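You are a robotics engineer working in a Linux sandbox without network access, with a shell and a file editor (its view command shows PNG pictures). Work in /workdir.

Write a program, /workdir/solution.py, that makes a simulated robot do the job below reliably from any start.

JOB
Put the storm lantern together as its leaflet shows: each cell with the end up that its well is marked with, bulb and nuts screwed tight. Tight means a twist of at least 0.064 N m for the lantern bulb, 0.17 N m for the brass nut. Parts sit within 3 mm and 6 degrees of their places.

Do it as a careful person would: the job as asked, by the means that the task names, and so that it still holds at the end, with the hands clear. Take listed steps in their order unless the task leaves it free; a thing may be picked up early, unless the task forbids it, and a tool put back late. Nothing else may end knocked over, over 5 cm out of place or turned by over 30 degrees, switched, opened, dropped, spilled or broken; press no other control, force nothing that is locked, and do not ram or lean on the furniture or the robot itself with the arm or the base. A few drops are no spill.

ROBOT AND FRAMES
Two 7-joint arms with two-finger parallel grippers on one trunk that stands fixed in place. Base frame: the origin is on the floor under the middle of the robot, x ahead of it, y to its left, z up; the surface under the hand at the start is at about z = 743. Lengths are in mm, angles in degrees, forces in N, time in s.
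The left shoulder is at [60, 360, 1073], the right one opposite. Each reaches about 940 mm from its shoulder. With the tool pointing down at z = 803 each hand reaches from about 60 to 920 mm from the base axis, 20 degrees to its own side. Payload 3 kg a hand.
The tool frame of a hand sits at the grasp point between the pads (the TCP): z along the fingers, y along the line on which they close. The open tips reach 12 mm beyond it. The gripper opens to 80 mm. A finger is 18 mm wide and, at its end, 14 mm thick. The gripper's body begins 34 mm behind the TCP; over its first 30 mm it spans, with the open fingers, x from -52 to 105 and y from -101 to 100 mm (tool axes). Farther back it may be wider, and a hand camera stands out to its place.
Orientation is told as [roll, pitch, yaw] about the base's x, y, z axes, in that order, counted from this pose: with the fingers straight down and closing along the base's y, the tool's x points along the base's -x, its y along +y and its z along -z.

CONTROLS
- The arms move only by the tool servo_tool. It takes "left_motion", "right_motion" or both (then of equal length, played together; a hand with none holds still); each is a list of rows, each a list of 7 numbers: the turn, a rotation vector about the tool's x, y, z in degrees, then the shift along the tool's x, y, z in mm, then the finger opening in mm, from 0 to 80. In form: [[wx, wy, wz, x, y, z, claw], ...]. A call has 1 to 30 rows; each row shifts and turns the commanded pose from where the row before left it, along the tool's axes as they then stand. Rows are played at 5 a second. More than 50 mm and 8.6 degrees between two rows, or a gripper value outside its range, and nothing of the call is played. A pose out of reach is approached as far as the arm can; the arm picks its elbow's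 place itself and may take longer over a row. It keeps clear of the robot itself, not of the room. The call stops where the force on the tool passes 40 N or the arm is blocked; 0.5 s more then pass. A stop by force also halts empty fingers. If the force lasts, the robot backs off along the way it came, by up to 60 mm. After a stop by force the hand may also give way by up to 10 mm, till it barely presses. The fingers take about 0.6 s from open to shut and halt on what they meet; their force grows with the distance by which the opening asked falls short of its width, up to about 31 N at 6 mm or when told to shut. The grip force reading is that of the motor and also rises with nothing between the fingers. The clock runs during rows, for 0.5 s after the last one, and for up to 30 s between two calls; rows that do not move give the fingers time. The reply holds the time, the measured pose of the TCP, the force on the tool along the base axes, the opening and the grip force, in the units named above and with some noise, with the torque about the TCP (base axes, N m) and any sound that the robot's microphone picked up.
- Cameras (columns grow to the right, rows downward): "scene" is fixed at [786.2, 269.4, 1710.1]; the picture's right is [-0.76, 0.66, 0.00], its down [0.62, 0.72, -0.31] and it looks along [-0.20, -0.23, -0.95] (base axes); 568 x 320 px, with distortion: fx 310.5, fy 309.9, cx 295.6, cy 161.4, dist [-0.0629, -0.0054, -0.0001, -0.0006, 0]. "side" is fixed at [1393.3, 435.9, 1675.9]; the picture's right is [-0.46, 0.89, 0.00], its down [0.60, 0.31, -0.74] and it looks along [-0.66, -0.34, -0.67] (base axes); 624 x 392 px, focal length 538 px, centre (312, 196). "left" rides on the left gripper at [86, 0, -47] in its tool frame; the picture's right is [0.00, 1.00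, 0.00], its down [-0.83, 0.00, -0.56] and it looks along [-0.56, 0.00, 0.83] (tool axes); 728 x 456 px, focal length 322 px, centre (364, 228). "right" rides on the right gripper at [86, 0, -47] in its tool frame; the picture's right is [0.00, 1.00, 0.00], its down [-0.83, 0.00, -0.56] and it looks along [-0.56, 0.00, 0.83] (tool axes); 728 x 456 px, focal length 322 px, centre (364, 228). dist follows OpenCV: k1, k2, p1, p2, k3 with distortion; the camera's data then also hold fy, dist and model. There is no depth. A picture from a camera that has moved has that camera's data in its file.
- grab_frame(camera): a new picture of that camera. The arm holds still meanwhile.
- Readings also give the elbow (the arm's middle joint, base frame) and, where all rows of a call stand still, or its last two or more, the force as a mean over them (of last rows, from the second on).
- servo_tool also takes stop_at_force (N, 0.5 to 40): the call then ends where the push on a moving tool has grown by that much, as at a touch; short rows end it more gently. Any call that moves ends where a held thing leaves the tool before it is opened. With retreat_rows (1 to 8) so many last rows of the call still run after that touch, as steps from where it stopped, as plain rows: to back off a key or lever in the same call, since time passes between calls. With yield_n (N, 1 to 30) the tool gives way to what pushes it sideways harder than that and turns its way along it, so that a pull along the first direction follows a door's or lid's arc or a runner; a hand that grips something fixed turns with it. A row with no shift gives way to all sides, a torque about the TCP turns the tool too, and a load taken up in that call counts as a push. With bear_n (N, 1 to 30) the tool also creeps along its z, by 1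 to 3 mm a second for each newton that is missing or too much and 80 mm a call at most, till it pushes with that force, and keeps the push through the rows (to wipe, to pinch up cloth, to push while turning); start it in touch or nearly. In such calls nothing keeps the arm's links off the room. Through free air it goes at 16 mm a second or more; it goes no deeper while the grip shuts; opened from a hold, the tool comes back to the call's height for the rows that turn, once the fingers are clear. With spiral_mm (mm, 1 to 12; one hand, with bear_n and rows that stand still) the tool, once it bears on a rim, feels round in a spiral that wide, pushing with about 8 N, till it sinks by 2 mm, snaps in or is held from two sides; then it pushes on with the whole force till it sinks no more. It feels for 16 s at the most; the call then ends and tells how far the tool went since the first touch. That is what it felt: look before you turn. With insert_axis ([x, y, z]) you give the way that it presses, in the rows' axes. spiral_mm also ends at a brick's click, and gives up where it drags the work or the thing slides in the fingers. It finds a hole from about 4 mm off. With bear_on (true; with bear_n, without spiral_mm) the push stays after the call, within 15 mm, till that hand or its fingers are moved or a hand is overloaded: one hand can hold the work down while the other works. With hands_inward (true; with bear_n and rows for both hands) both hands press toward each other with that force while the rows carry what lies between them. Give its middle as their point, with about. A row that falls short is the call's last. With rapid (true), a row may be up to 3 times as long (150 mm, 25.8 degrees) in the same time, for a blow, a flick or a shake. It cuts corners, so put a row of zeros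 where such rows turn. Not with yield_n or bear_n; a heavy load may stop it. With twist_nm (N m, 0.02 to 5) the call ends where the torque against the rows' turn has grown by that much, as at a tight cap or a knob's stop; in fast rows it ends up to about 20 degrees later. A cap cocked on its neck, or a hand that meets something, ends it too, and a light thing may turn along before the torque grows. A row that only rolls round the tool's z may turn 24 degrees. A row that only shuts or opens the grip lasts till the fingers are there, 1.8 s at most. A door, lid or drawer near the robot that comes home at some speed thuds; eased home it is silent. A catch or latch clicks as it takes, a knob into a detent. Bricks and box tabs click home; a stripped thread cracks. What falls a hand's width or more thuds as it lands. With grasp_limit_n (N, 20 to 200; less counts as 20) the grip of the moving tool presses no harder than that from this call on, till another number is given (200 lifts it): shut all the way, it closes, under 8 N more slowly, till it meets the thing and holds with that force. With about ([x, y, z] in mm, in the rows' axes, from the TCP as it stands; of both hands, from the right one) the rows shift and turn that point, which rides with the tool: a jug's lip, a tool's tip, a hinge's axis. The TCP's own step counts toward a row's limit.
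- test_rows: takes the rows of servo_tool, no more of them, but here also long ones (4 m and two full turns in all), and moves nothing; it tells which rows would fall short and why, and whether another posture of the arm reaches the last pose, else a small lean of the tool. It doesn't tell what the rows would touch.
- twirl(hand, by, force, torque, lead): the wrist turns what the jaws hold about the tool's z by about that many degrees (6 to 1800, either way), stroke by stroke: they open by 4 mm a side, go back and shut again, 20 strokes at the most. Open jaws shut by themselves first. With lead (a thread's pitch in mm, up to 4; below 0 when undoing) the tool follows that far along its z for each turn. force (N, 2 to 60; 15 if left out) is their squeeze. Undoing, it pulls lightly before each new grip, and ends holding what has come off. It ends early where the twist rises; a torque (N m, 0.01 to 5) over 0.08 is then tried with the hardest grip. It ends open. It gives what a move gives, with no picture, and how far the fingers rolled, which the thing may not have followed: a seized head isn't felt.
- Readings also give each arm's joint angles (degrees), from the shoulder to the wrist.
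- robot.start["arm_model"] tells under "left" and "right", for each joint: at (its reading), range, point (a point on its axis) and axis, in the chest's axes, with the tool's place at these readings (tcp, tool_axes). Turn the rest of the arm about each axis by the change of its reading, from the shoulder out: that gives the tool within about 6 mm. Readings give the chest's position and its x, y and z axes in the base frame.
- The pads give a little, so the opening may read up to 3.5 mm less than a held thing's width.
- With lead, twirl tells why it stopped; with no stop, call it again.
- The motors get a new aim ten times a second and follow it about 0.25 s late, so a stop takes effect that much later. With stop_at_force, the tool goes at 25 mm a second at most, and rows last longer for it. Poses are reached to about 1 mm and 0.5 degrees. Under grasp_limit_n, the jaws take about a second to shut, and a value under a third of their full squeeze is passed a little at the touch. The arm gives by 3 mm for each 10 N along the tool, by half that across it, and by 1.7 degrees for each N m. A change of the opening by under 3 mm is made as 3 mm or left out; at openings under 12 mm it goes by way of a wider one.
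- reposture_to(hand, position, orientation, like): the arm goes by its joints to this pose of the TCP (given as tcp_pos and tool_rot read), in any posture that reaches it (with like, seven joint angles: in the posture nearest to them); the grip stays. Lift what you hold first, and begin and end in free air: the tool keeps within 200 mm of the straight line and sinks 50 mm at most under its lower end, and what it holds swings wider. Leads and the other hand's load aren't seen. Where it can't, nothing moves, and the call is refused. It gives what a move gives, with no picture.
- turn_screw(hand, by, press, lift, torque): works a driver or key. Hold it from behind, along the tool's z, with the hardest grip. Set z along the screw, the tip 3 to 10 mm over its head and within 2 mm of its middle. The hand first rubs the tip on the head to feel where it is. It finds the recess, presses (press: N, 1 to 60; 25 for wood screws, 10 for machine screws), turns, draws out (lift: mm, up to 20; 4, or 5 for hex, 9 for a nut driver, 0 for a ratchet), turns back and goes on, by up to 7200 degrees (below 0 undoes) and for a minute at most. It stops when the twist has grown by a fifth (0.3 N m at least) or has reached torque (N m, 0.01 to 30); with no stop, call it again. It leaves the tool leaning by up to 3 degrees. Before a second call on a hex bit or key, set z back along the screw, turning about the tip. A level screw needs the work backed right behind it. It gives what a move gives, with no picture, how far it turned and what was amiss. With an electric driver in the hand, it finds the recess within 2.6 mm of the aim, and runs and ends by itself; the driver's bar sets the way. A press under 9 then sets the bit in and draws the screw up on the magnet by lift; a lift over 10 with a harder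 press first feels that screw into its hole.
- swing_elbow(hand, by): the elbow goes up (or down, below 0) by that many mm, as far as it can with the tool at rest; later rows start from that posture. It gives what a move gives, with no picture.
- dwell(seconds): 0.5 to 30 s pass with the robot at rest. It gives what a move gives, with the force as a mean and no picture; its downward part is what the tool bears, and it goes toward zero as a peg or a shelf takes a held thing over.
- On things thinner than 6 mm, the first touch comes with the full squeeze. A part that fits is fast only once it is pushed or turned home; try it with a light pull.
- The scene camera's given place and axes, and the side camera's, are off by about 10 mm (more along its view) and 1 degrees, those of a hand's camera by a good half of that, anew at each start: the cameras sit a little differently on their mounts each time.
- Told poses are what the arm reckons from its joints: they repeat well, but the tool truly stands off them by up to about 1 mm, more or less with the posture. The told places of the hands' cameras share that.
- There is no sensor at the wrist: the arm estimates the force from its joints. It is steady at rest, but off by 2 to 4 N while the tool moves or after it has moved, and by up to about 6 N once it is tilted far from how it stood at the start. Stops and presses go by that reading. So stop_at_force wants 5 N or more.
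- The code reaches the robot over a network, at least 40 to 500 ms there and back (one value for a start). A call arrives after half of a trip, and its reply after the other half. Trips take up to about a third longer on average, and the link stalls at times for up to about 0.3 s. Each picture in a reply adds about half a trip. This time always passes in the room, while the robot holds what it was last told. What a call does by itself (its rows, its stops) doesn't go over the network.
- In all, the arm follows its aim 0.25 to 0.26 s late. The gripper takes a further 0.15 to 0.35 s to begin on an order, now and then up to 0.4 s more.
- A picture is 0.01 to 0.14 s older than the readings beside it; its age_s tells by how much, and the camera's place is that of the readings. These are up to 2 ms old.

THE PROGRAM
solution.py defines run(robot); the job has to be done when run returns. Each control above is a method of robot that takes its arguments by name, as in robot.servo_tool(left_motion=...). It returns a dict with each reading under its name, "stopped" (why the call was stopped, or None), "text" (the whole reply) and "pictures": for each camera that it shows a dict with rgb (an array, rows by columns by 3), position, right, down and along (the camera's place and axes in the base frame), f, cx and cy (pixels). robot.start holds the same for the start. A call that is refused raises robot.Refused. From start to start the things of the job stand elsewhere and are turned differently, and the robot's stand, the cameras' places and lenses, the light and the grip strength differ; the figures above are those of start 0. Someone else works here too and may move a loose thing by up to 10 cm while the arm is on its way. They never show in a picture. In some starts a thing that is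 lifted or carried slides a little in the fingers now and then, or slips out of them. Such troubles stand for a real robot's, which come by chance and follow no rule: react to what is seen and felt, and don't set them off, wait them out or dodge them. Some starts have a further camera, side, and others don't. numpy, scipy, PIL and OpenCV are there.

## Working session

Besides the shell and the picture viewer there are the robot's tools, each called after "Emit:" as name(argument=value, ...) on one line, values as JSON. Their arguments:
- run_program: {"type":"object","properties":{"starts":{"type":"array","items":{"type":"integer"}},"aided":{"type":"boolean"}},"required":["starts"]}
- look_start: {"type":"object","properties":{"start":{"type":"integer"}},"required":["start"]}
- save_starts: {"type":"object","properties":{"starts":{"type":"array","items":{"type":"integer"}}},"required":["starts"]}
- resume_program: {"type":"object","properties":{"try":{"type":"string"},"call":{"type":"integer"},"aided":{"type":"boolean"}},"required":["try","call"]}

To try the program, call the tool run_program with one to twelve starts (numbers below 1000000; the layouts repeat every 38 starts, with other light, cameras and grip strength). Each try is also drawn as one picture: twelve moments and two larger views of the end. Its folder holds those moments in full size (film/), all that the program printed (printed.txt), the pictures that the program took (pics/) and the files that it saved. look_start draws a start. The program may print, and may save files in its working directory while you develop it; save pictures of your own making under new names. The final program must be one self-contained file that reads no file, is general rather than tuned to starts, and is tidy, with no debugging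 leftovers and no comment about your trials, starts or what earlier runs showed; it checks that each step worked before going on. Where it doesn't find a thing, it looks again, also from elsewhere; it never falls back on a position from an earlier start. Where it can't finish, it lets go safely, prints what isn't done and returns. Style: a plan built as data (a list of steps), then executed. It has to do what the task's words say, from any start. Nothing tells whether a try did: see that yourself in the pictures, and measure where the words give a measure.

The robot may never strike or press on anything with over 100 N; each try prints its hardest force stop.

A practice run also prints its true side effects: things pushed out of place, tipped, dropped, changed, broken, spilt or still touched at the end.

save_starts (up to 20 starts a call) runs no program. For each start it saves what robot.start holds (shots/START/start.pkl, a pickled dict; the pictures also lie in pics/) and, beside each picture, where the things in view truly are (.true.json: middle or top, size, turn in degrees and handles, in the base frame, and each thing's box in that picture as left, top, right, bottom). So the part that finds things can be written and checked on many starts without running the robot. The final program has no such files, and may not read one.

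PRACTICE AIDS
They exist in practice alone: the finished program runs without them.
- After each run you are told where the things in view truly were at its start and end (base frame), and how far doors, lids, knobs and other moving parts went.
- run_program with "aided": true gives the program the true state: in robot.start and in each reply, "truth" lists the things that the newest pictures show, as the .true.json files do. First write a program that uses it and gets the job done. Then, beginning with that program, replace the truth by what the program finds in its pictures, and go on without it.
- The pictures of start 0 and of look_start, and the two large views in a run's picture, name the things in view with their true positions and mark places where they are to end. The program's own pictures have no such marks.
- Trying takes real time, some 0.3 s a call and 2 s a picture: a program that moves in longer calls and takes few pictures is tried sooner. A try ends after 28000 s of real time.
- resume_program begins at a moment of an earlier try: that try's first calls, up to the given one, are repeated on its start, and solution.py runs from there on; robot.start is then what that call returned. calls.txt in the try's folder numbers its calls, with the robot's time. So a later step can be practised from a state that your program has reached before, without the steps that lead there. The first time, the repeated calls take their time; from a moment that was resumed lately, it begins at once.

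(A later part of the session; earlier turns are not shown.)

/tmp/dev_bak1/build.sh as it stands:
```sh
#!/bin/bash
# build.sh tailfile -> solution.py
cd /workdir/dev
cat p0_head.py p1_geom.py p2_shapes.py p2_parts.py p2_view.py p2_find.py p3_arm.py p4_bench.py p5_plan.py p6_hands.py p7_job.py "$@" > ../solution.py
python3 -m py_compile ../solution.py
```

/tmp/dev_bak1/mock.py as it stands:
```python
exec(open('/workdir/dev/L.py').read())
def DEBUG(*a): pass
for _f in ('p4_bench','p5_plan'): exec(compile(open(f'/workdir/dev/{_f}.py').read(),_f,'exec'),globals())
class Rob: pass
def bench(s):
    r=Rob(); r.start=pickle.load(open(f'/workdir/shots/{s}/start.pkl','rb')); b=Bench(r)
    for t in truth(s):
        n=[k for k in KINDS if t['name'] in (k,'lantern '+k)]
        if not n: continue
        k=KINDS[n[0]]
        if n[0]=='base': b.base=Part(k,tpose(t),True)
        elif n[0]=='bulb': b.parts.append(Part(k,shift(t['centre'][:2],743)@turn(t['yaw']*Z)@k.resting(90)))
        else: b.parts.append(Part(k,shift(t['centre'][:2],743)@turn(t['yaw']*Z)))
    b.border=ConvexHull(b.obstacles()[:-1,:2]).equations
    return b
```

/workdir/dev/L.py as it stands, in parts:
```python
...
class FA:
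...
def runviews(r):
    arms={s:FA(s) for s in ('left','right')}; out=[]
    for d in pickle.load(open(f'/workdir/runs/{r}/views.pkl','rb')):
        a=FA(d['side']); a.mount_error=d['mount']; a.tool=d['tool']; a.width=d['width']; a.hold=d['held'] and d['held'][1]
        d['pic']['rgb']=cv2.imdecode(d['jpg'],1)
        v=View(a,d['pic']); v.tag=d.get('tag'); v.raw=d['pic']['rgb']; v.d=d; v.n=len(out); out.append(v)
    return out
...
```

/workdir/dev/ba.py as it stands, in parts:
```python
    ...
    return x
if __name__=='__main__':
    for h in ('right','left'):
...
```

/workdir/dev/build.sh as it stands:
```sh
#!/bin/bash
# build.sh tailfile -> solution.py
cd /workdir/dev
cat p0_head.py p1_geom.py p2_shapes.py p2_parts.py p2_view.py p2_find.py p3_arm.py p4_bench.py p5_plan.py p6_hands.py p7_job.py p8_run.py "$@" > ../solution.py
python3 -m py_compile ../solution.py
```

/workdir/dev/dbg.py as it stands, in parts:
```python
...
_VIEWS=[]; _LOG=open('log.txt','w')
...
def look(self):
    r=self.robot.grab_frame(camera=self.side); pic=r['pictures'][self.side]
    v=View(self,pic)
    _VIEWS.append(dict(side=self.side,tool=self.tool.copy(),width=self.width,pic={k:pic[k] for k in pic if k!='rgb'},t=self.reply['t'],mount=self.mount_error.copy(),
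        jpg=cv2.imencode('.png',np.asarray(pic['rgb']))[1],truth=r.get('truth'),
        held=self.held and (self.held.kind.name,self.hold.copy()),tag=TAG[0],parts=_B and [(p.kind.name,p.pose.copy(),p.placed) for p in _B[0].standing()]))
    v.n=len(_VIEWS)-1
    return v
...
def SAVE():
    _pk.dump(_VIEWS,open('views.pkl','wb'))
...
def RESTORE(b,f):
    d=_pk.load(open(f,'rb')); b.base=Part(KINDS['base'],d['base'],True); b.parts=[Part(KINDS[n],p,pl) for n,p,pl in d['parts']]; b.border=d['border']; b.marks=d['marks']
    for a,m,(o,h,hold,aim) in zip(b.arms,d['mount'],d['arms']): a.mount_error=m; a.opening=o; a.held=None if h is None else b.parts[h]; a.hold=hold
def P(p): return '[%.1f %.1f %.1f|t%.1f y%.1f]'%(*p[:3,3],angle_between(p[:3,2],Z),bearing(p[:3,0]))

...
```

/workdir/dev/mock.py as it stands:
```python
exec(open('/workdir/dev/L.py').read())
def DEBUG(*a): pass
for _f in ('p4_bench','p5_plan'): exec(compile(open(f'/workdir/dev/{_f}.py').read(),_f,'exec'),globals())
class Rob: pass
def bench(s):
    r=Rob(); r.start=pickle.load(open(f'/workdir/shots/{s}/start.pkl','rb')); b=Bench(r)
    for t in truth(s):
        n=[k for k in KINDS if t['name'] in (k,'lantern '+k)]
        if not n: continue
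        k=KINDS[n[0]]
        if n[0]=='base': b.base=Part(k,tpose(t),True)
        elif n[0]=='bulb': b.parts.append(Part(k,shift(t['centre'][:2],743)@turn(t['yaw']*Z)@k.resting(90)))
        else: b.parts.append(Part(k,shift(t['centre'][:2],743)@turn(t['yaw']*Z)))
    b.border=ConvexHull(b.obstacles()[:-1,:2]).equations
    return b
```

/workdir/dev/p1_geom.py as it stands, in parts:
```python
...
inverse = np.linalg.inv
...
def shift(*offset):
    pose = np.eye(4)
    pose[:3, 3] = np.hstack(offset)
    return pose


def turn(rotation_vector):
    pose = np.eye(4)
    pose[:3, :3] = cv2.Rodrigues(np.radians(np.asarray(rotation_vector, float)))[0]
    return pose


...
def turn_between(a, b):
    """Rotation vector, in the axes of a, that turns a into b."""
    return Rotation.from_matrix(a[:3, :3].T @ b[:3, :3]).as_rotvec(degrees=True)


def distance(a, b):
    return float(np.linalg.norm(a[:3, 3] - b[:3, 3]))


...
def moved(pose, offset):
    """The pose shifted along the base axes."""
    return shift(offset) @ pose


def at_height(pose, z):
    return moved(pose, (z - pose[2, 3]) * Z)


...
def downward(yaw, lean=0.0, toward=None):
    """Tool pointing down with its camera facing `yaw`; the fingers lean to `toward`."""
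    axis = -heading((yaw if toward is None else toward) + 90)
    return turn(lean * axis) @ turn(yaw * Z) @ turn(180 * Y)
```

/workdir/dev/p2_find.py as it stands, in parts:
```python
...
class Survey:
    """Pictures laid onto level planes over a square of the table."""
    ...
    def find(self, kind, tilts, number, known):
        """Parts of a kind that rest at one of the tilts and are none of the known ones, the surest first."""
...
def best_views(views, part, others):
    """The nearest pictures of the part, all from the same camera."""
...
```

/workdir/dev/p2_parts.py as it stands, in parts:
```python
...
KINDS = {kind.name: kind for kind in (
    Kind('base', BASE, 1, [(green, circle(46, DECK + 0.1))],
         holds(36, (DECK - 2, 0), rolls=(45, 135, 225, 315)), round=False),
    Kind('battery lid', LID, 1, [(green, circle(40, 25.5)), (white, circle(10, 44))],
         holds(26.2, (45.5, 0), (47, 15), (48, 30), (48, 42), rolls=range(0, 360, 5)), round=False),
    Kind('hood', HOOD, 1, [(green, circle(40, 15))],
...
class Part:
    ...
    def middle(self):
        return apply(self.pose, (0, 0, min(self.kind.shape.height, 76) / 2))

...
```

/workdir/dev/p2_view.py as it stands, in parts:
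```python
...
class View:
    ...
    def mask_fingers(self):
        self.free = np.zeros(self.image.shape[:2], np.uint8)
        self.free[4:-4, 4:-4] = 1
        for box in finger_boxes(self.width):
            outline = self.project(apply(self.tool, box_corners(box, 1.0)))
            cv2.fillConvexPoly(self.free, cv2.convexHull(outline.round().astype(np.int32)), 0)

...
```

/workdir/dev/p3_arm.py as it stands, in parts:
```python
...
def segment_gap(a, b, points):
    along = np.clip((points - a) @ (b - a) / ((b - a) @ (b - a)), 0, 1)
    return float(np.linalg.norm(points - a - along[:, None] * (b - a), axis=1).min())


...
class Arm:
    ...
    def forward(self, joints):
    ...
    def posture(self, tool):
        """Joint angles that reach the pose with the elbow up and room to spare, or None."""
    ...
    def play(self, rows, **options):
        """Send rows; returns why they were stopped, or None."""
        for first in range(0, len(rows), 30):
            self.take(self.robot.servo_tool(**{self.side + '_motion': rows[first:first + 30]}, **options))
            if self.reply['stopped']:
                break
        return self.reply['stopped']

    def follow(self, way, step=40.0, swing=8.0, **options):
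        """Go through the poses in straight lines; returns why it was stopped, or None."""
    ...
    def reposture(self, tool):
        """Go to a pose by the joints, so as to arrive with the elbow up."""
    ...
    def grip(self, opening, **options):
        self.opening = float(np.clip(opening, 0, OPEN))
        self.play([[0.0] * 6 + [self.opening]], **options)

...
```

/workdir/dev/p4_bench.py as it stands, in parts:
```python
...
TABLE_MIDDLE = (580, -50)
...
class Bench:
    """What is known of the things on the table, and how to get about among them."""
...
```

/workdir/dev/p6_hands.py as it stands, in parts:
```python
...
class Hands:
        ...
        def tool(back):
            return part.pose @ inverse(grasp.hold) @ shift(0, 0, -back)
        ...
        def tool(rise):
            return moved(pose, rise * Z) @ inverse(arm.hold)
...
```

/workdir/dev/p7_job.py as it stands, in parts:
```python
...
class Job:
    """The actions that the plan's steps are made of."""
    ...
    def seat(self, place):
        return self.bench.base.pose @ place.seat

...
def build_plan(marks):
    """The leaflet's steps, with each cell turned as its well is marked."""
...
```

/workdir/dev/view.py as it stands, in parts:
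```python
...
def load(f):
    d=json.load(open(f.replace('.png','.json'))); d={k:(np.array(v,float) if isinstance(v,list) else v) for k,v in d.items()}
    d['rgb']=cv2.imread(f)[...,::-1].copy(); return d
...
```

View /tmp/a.png

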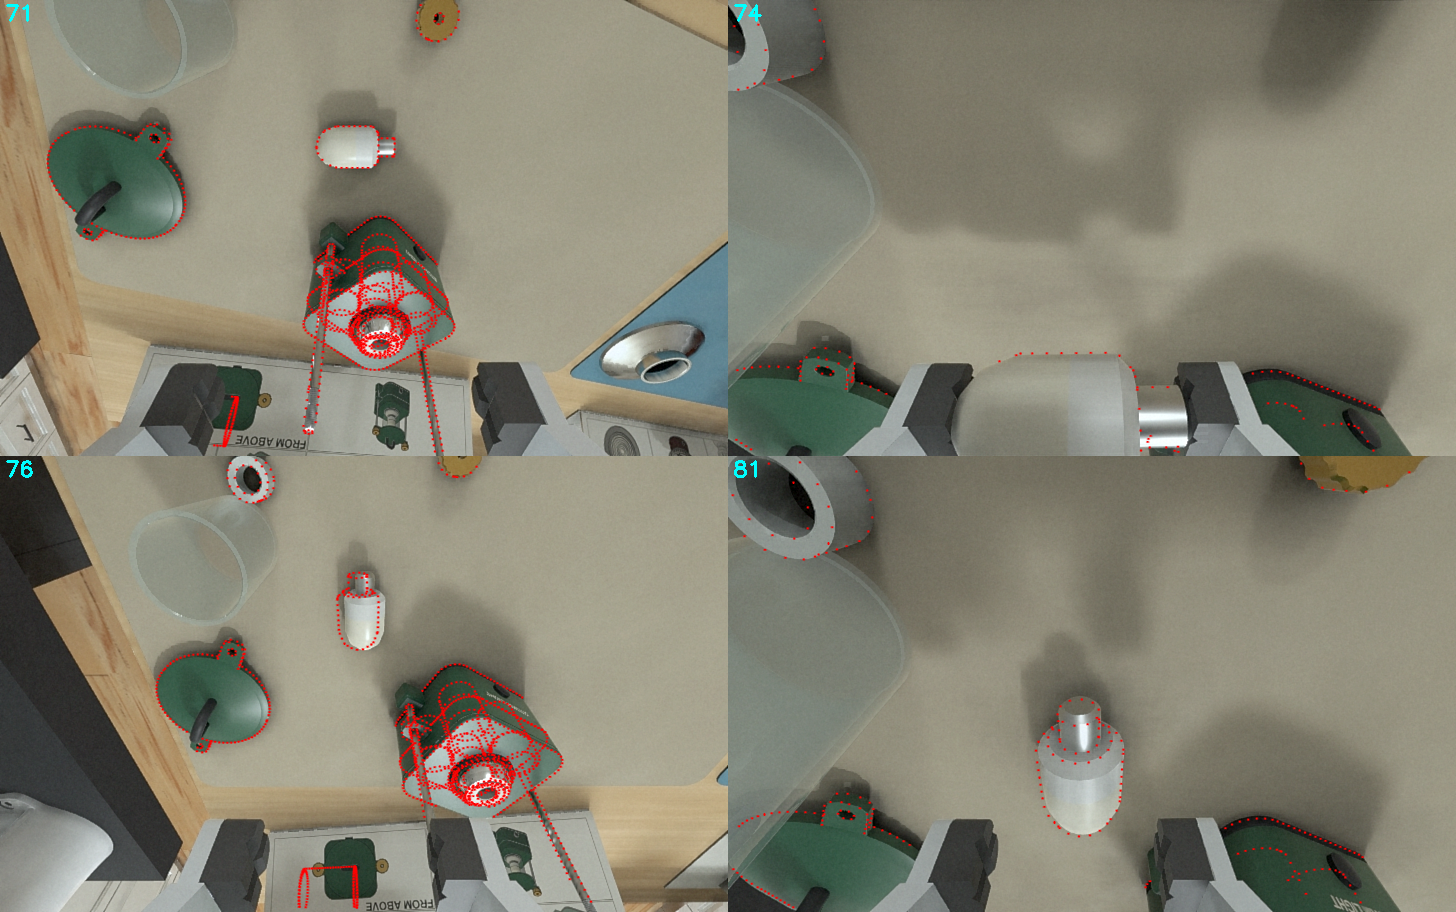

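```bash
cd /workdir/dev; cat > /tmp/s1.py <<'E'
exec(open('/workdir/dev/mock.py').read())
import glob,os
def surveyviews(r):
    V=runviews(r); k=pickle.load(open(f'/workdir/runs/{r}/k00.pkl','rb'))
    V=[v for v in V if v.d['t']<=k['t']]; arms={'left':FA('left'),'right':FA('right')}
    for s,m in zip(arms,k['mount']): arms[s].mount_error=m
    for v in V: v.arm=arms[v.d['side']]; v.mask_fingers()
    return V,k
if __name__=='__main__':
  for r in sys.argv[1:]:
    V,k=surveyviews(r); s=int(r.split('start')[1])%38; b=bench(s); base=Part(KINDS['base'],k['base'],True)
    S=Survey(V,TABLE_MIDDLE,440); known=[base]; out=[]
    for kind in list(KINDS.values())[1:-1]:
        tr=[p for p in b.parts if p.kind is kind]; row=[]
        for tilt in kind.tilts:
            f=S.find(kind,[tilt],kind.count+2,known); T=[];F=[]
            for p in f: (T if min(np.linalg.norm(p.middle[:2]-q.middle[:2]) for q in tr)<14 else F).append(p)
            if tilt==kind.tilts[0]: keep=T
            if T or F: row.append('%d:%s%s'%(tilt,'%.2f'%(min if tilt==kind.tilts[0] else max)(p.score for p in T) if T else '',' F%.2f@%d,%d/%d'%(F[0].score,*F[0].middle[:2],len(best_views(V,F[0],[]))) if F else ''))
        if len(keep)<kind.count: row.append('MISSING')
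        known+=keep; out.append(kind.name[-4:]+' '+' '.join(row))
    print(r,' | '.join(out),flush=True)
E
(python3 /tmp/s1.py 024_start{0,1,2,3,4,6} > /tmp/o1 & python3 /tmp/s1.py 024_start{7,8,10,11,12,13} 022_start5 > /tmp/o2; wait); cat /tmp/o1 /tmp/o2
```

```text
024_start0  lid 0:0.70 | hood 0:0.74 | lobe 0:0.76 F0.36@487,-474/1 90: F0.49@291,208/1 | cell 0:0.83 | bulb 90:0.84 F0.50@880,125/2 | cone 0:0.90 F0.39@985,-7/2 180:0.71 F0.48@987,-8/2 |  nut 0:0.78 40:0.60 75:0.55 180:0.60
024_start1  lid 0:0.81 | hood 0:0.80 | lobe 0:0.76 F0.33@547,339/1 90: F0.45@531,-314/3 | cell 0:0.83 | bulb 90:0.87 | cone 0:0.81 F0.49@985,-8/2 180:0.63 F0.45@987,-8/2 |  nut 0:0.78 40:0.65 75:0.56
024_start2  lid 0:0.82 | hood 0:0.87 | lobe 0:0.79 F0.35@556,354/1 90: F0.52@289,255/1 | cell 0:0.87 90: F0.59@426,-489/1 180:0.53 | bulb 90:0.90 F0.51@497,-465/1 | cone 0:0.78 F0.44@984,42/2 180:0.62 F0.56@987,42/2 |  nut 0:0.82 40:0.67 F0.47@221,-268/1 75:0.67 F0.66@314,-483/1 180:0.50
024_start3  lid 0:0.82 | hood 0:0.79 | lobe 0:0.62 F0.32@553,344/1 90: F0.36@285,210/1 | cell 0:0.81 180:0.56 | bulb 90:0.82 | cone 0:0.84 F0.39@984,-6/2 180:0.69 F0.53@986,-8/2 |  nut 0:0.83 40:0.71 75:0.62 180:0.60
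024_start4  lid 0:0.84 | hood 0:0.86 | lobe 0:0.65 90: F0.49@568,364/1 | cell 0:0.85 180:0.61 | bulb 90:0.85 F0.52@541,365/1 | cone 0:0.80 F0.42@1009,97/3 180:0.69 F0.53@1015,-123/3 |  nut 0:0.82 40:0.76 75:0.65 180:0.60
024_start6  lid 0:0.82 | hood 0:0.79 | lobe 0:0.72 F0.35@571,329/1 90: F0.42@562,368/1 | cell 0:0.86 180:0.48 | bulb 90:0.86 | cone 0:0.79 F0.36@978,96/2 180:0.69 F0.44@973,96/2 |  nut 0:0.86 40:0.63 75:0.57 180:0.58
024_start7  lid 0:0.79 | hood 0:0.79 | lobe 0:0.68 F0.37@648,-430/1 90: F0.45@720,-252/3 | cell 0:0.77 90: F0.58@379,-489/1 180:0.50 | bulb 90:0.84 | cone 0:0.80 F0.39@960,146/3 180:0.73 F0.51@973,144/3 |  nut 0:0.78 40:0.52 75:0.58 F0.48@336,-486/1 180:0.48
024_start8  lid 0:0.78 | hood 0:0.86 | lobe 0:0.61 90: F0.40@639,-267/3 | cell 0:0.83 90: F0.47@207,-142/1 180:0.51 | bulb 90:0.88 | cone 0:0.83 F0.54@289,-456/1 180:0.59 F0.52@288,-457/1 |  nut 0:0.83 40:0.62 75:0.64 180:0.50
024_start10  lid 0:0.84 | hood 0:0.89 | lobe 0:0.46 F0.42@542,-469/1 90: F0.53@414,-479/1 | cell 0:0.75 90: F0.60@400,-488/1 | bulb 90:0.81 | cone 0:0.63 F0.39@986,43/2 180:0.66 F0.49@926,-73/3 |  nut 0:0.80 40:0.75 75:0.52 F0.69@374,-485/1 180:0.45
024_start11  lid 0:0.79 | hood 0:0.79 | lobe 0:0.56 F0.33@572,311/1 90: F0.37@568,371/1 | cell 0:0.81 | bulb 90:0.78 | cone 0:0.68 F0.35@960,-2/2 180:0.59 F0.46@414,4/3 |  nut 0:0.76 40:0.59 75:0.46
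024_start12  lid 0:0.81 | hood 0:0.82 | lobe 0:0.58 F0.30@875,-132/3 90: F0.36@364,191/2 | cell 0:0.86 180:0.55 | bulb 90:0.82 | cone 0:0.84 F0.43@254,12/1 180:0.65 F0.53@986,-7/2 |  nut 0:0.89 40:0.63 75:0.62 180:0.60
024_start13  lid 0:0.76 | hood 0:0.84 | lobe 0:0.56 F0.36@563,327/1 90: F0.57@433,-451/1 | cell 0:0.87 180:0.53 | bulb 90:0.87 F0.45@523,363/1 | cone 0:0.83 F0.37@960,47/2 180:0.63 F0.43@971,48/2 |  nut 0:0.79 40:0.61 75:0.47
022_start5  lid 0:0.81 | hood 0:0.84 | lobe 0:0.70 F0.43@499,-450/1 90: F0.42@556,371/1 | cell 0:0.87 90: F0.49@204,-146/1 180:0.62 | bulb 90:0.86 | cone 0:0.85 F0.40@959,149/3 180:0.70 F0.52@971,147/3 |  nut 0:0.85 40:0.65 75:0.51 F0.52@329,-485/1 180:0.52 MISSING
```

```bash
cd /workdir/dev; cat > t7.py <<'E'
def run(robot):
    b=Bench(robot); _B[:]=[b]; a=b.arms[0]
    try:
        a.follow([at_height(a.aim,1150)])
        for goal in (shift(700,200,1100)@downward(0),shift(700,200,1100)@downward(100),shift(700,200,1100)@downward(-120),shift(680,180,1100)@downward(-120),shift(350,100,1100)@downward(-40),shift(800,0,1100)@downward(-40,20),shift(330,400,1250)@downward(0),shift(480,80,1080)@turn(-90*Z)@turn(90*Y)@turn(180*Z),shift(330,400,1250)@downward(0),shift(330,400,1100)@downward(0),shift(860,300,1050)@downward(0,20)):
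            q0=a.joints; t0=a.reply['t']; q1=a.posture(goal)
            if q1 is None: print('none'); continue
            pts=np.array([a.forward(q0+s*(q1-q0))[0][:3,3] for s in np.linspace(0,1,21)])
            try: a.reposture(goal)
            except robot.Refused as e: print('refused',e)
            print('dt %.2f dq %.0f len %.0f off %.0f sink %.0f'%(a.reply['t']-t0,np.abs(q1-q0).max(),np.linalg.norm(np.diff(pts,axis=0),axis=1).sum(),max(segment_gap(pts[0],pts[-1]+.01,p[None]) for p in pts),min(pts[0,2],pts[-1,2])-pts[:,2].min()),'err',(a.tool-goal)[:3,3].round(1),turn_between(a.tool,goal).round(1),(a.joints-q1).round(1),(q1-q0).round())
        print(a.reply['text'].split('chest axes')[1][50:])
    except Exception: print(_tb.format_exc()[-700:])
E
./build.sh dbg.py t7.py
```

```text
(no output)
```

Emit:
run_program(starts=[0], aided=true)

```text
start 0: the program ran to its end; ended at 36 s after 12 calls; force stops 0; side effects: none; picture: runs/029_start0/film.png
truly, at the start (base frame, mm): lantern base middle [562.0, -34.0, 829.0], turned -73.0 degrees; lantern cell middle [792.0, 155.0, 774.0], turned 101.0 degrees; lantern cell middle [731.0, 157.0, 774.0], turned 51.0 degrees; lantern cell middle [765.0, 93.0, 774.0], turned -156.0 degrees; lantern cell middle [745.0, -35.0, 774.0], turned 150.0 degrees; battery lid middle [733.0, -149.0, 765.0], turned -17.0 degrees; reflector cone middle [631.0, 104.0, 751.0], turned -74.0 degrees; lantern globe middle [339.0, 145.0, 781.0], turned 129.0 degrees; lantern hood middle [355.0, -87.0, 770.0], turned 63.0 degrees; lantern bulb middle [442.0, 67.0, 758.0], turned 10.0 degrees; brass nut middle [423.0, 129.0, 751.0], turned 75.0 degrees; brass nut middle [352.0, 65.0, 751.0], turned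 -94.0 degrees; storm lantern leaflet middle [525.0, -369.0, 873.0], turned 170.0 degrees; spinner crank middle [700.0, -564.0, 1028.0], turned to 0.0 degrees (shut 0.0, open 360.0)
truly, at the end (base frame, mm): lantern base middle [562.0, -34.0, 829.0], turned -73.0 degrees; lantern cell middle [792.0, 155.0, 774.0], turned 101.0 degrees; lantern cell middle [731.0, 157.0, 774.0], turned 51.0 degrees; lantern cell middle [765.0, 93.0, 774.0], turned -156.0 degrees; lantern cell middle [745.0, -35.0, 774.0], turned 150.0 degrees; battery lid middle [733.0, -149.0, 765.0], turned -17.0 degrees; reflector cone middle [631.0, 104.0, 751.0], turned -74.0 degrees; lantern globe middle [339.0, 145.0, 781.0], turned 129.0 degrees; lantern hood middle [355.0, -87.0, 770.0], turned 63.0 degrees; lantern bulb middle [442.0, 67.0, 758.0], turned 10.0 degrees; brass nut middle [423.0, 129.0, 751.0], turned 75.0 degrees; brass nut middle [352.0, 65.0, 751.0], turned -94.0 degrees; storm lantern leaflet middle [525.0, -369.0, 873.0], turned 170.0 degrees; large tier middle [907.0, 97.0, 756.0], turned 180.0 degrees; auger cap middle [1013.0, 125.0, 757.0], turned 180.0 degrees; thumb nut middle [1083.0, 125.0, 751.0], turned 180.0 degrees
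truly, parts that move: spinner crank turns from 0 (shut) to 360 (open) degrees: 0 at the start, 0 to 0 on the way, 0 at the end
dt 2.20 dq 46 len 260 off 26 sink 0 err [ 0.8 -0.8  0. ] [ 0.1 -0.1  0.1] [-0.2  0.3  0.3 -0.5 -0.2  0.4  0.1] [  9.  46.  -7. -45.  -3.  -1.   4.]
dt 3.20 dq 100 len 1 off 0 sink 0 err [-0.4 -0.2  0.4] [0.  0.2 0.2] [ 2.6  0.1 -3.  -0.3  0.9  0.3 -0.3] [  0.  -0.  -0.   0.   0.  -0. 100.]
dt 6.00 dq 220 len 1 off 0 sink 0 err [0.  0.8 0.4] [-0.1 -0.  -0.2] [-3.5  0.1  4.1 -0.3 -1.4  0.3  0.7] [  -3.   -0.    3.    0.   -1.   -0. -220.]
dt 0.90 dq 6 len 29 off 0 sink 0 err [ 0.4 -0.6 -0.7] [-0.1 -0.  -0.1] [-1.1  0.2  1.3 -0.3 -0.4  0.2  0.2] [ 6. -3. -4.  4.  1. -2.  1.]
dt 3.40 dq 106 len 353 off 41 sink 0 err [-0.2  0.1 -0.3] [-0.  -0.  -0.2] [-1.3  0.   1.1  0.   0.6 -0.  -0.7] [ 27. -46.  -1.  51.   0.  -5. 106.]
dt 3.30 dq 89 len 490 off 71 sink 0 err [0.1 0.4 0.3] [-0.2 -0.2  0. ] [ 0.4  0.2 -0.9 -0.5  0.8  0.6 -0.4] [-16.  73.  -1. -89.   5.  -4. -18.]
dt 3.50 dq 94 len 708 off 135 sink 0 err [-0.3  0.7  0.1] [0.1 0.1 0.2] [ 0.8 -0.1 -0.5 -0.1 -0.5  0.   0.6] [-34. -94.   1.  81.  -7.  33.   9.]
dt 3.20 dq 99 len 402 off 30 sink 0 err [ 0.1 -0.2 -0.6] [ 0.1 -0.2 -0. ] [-3.2  0.2  3.1 -0.   0.1  0.5 -0.2] [ 19.  47.   0.   9.  99. -12.  47.]
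dt 3.20 dq 99 len 400 off 28 sink 0 err [-0.1 -0.3  0.4] [-0.3  0.2 -0. ] [ 1.3 -0.1 -0.9 -0.1 -0.4  0.   0.7] [-17. -47.  -3.  -9. -99.  12. -47.]
dt 1.50 dq 24 len 151 off 6 sink 0 err [ 0.1  0.4 -0.3] [ 0.1 -0.   0.1] [ 0.4  0.1 -0.3 -0.1 -0.4  0.   0.4] [ -1.  -4.   1.  24.   0. -20.  -1.]
dt 3.60 dq 92 len 592 off 103 sink 0 err [-0.1 -0.3 -0.6] [-0.1 -0.2 -0.2] [-0.3  0.1  0.5 -0.2 -0.3  0.3 -0.1] [ 13.  92.   0. -87.  -2. -25.  14.]
.0001, 0.0, 1.0]]
```

```bash
cd /workdir/dev; awk '$2>670 && $2<682' ../runs/024_start3/calls.txt; grep -E 'k1[15]|k17' ../runs/024_start3/log.txt; cat > t6.py <<'E'
def run(robot):
    b=Bench(robot); _B[:]=[b]
    try:
        RESTORE(b,'/workdir/runs/024_start3/k11.pkl'); job=Job(b); h=job.hands
        place=build_plan(b.marks)[11].place; seat=job.seat(place)
        a=min(b.arms,key=lambda a:distance(a.tool,seat)); a.aim=a.tool; a.opening=a.width
        import re
        def tr(s):
            t=a.reply['text']; a.look(); print('%.1f'%a.reply['t'],s,P(inverse(seat)@a.tool),a.force,[(int(t['yaw']),int(t['centre'][2])) for t in _VIEWS[-1]['truth'] or [] if t['name'] in('lantern base','lantern bulb') and t['centre'][2]>800],re.findall('heard.*',t) or '',(a.reply['stopped'] or '')[11:18])
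        across = seat @ downward(180 if seat[:3, 0] @ a.tool[:3, 0] > 0 else 0)
        for k,(tw,sp) in enumerate([(0.2,21)]*9+[(0.15,4)]*3+[(0.18,4),(0.2,4),(0.25,4),(0.3,4),(0.35,4),(0.4,4),(0.5,4)]):
            a.follow([moved(across @ turn(-52 * Z), (48+max(0,8.4-.8*k)) * Z)],swing=8 if k==0 or k>8 else 22) if k==0 or k>8 else (a.play([[0,0,-21.,0,0,0,a.opening]]*5), setattr(a,'aim',a.tool), a.follow([moved(across @ turn(-52 * Z), (48+max(0,8.4-.8*k)) * Z)]))
            a.opening=0.
            a.play([[0.]*7]+[[0,0,sp,0,0,0,0]]*(105//sp),twist_nm=tw); tr('tw %.2f sp %d'%(tw,sp))
            a.aim=a.tool; a.grip(38)
    except Exception: print(_tb.format_exc()[-700:])
    finally: SAVE()
E
./build.sh dbg.py t6.py
```

```text
361 676.3 s twirl
362 676.5 s grab_frame
363 680.1 s servo_tool
569 #86 STEP screw the bulb tight k11 call 334
836 #116 STEP run the first nut down k15 call 450
1078 #126 STEP screw the second nut tight k17 call 519
```

```bash
cd /workdir/dev; ls; wc -l p*.py; cat build.sh; cat p0_head.py p1_geom.py
```

```text
L.py
ba.py
build.sh
cal.pkl
collect.py
dbg.py
deep.py
dims.py
ds.py
e1.py
e2.py
e3.py
e4.py
lib0.py
makes.py
mock.py
p0_head.py
p1_geom.py
p2_find.py
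p2_parts.py
p2_shapes.py
p2_view.py
p3_arm.py
p4_bench.py
p5_plan.py
p6_hands.py
p7_job.py
p8_run.py
res.py
t1.py
t2.py
t3.py
t4.py
t5.py
t6.py
t7.py
t_survey.py
view.py
   12 p0_head.py
   76 p1_geom.py
  155 p2_find.py
  145 p2_parts.py
  110 p2_shapes.py
  122 p2_view.py
  242 p3_arm.py
  236 p4_bench.py
  251 p5_plan.py
  168 p6_hands.py
  252 p7_job.py
   31 p8_run.py
 1800 total
#!/bin/bash
# build.sh tailfile -> solution.py
cd /workdir/dev
cat p0_head.py p1_geom.py p2_shapes.py p2_parts.py p2_view.py p2_find.py p3_arm.py p4_bench.py p5_plan.py p6_hands.py p7_job.py p8_run.py "$@" > ../solution.py
python3 -m py_compile ../solution.py
"""Assemble the storm lantern as its leaflet shows.

Lengths are in mm and angles in degrees. A pose is a 4 x 4 matrix; a part's own frame
lies in the middle of its underside, with z up and x along the line of the rods.
"""
from dataclasses import dataclass, field

import cv2
import numpy as np
from scipy.spatial import ConvexHull, cKDTree
from scipy.spatial.transform import Rotation


# ---------------------------------------------------------------- geometry

X, Y, Z = np.eye(3)
inverse = np.linalg.inv


def unit(v):
    v = np.asarray(v, float)
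    return v / np.maximum(np.linalg.norm(v, axis=-1, keepdims=True), 1e-9)


def shift(*offset):
    pose = np.eye(4)
    pose[:3, 3] = np.hstack(offset)
    return pose


def turn(rotation_vector):
    pose = np.eye(4)
    pose[:3, :3] = cv2.Rodrigues(np.radians(np.asarray(rotation_vector, float)))[0]
    return pose


def apply(pose, points):
    return np.asarray(points, float) @ pose[:3, :3].T + pose[:3, 3]


def turn_between(a, b):
    """Rotation vector, in the axes of a, that turns a into b."""
    return Rotation.from_matrix(a[:3, :3].T @ b[:3, :3]).as_rotvec(degrees=True)


def distance(a, b):
    return float(np.linalg.norm(a[:3, 3] - b[:3, 3]))


def bearing(v):
    return float(np.degrees(np.arctan2(v[1], v[0])))


def heading(angle):
    return np.array([np.cos(np.radians(angle)), np.sin(np.radians(angle)), 0.0])


def angle_between(u, v):
    return float(np.degrees(np.arccos(np.clip(unit(u) @ unit(v), -1, 1))))


def wrap(angle, period=360):
    return (angle + period / 2) % period - period / 2


def moved(pose, offset):
    """The pose shifted along the base axes."""
    return shift(offset) @ pose


def at_height(pose, z):
    return moved(pose, (z - pose[2, 3]) * Z)


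def upright(pose, z):
    """The pose, stood level at a height."""
    return shift(pose[:2, 3], z) @ turn(bearing(pose[:3, 0]) * Z)


def spun_like(pose, like):
    """The pose, spun about its own z so that its y axis comes as near as it can to that of `like`."""
    return pose @ turn((bearing(like[:3, 1] @ pose[:3, :3]) - 90) * Z)


def downward(yaw, lean=0.0, toward=None):
    """Tool pointing down with its camera facing `yaw`; the fingers lean to `toward`."""
    axis = -heading((yaw if toward is None else toward) + 90)
    return turn(lean * axis) @ turn(yaw * Z) @ turn(180 * Y)
```

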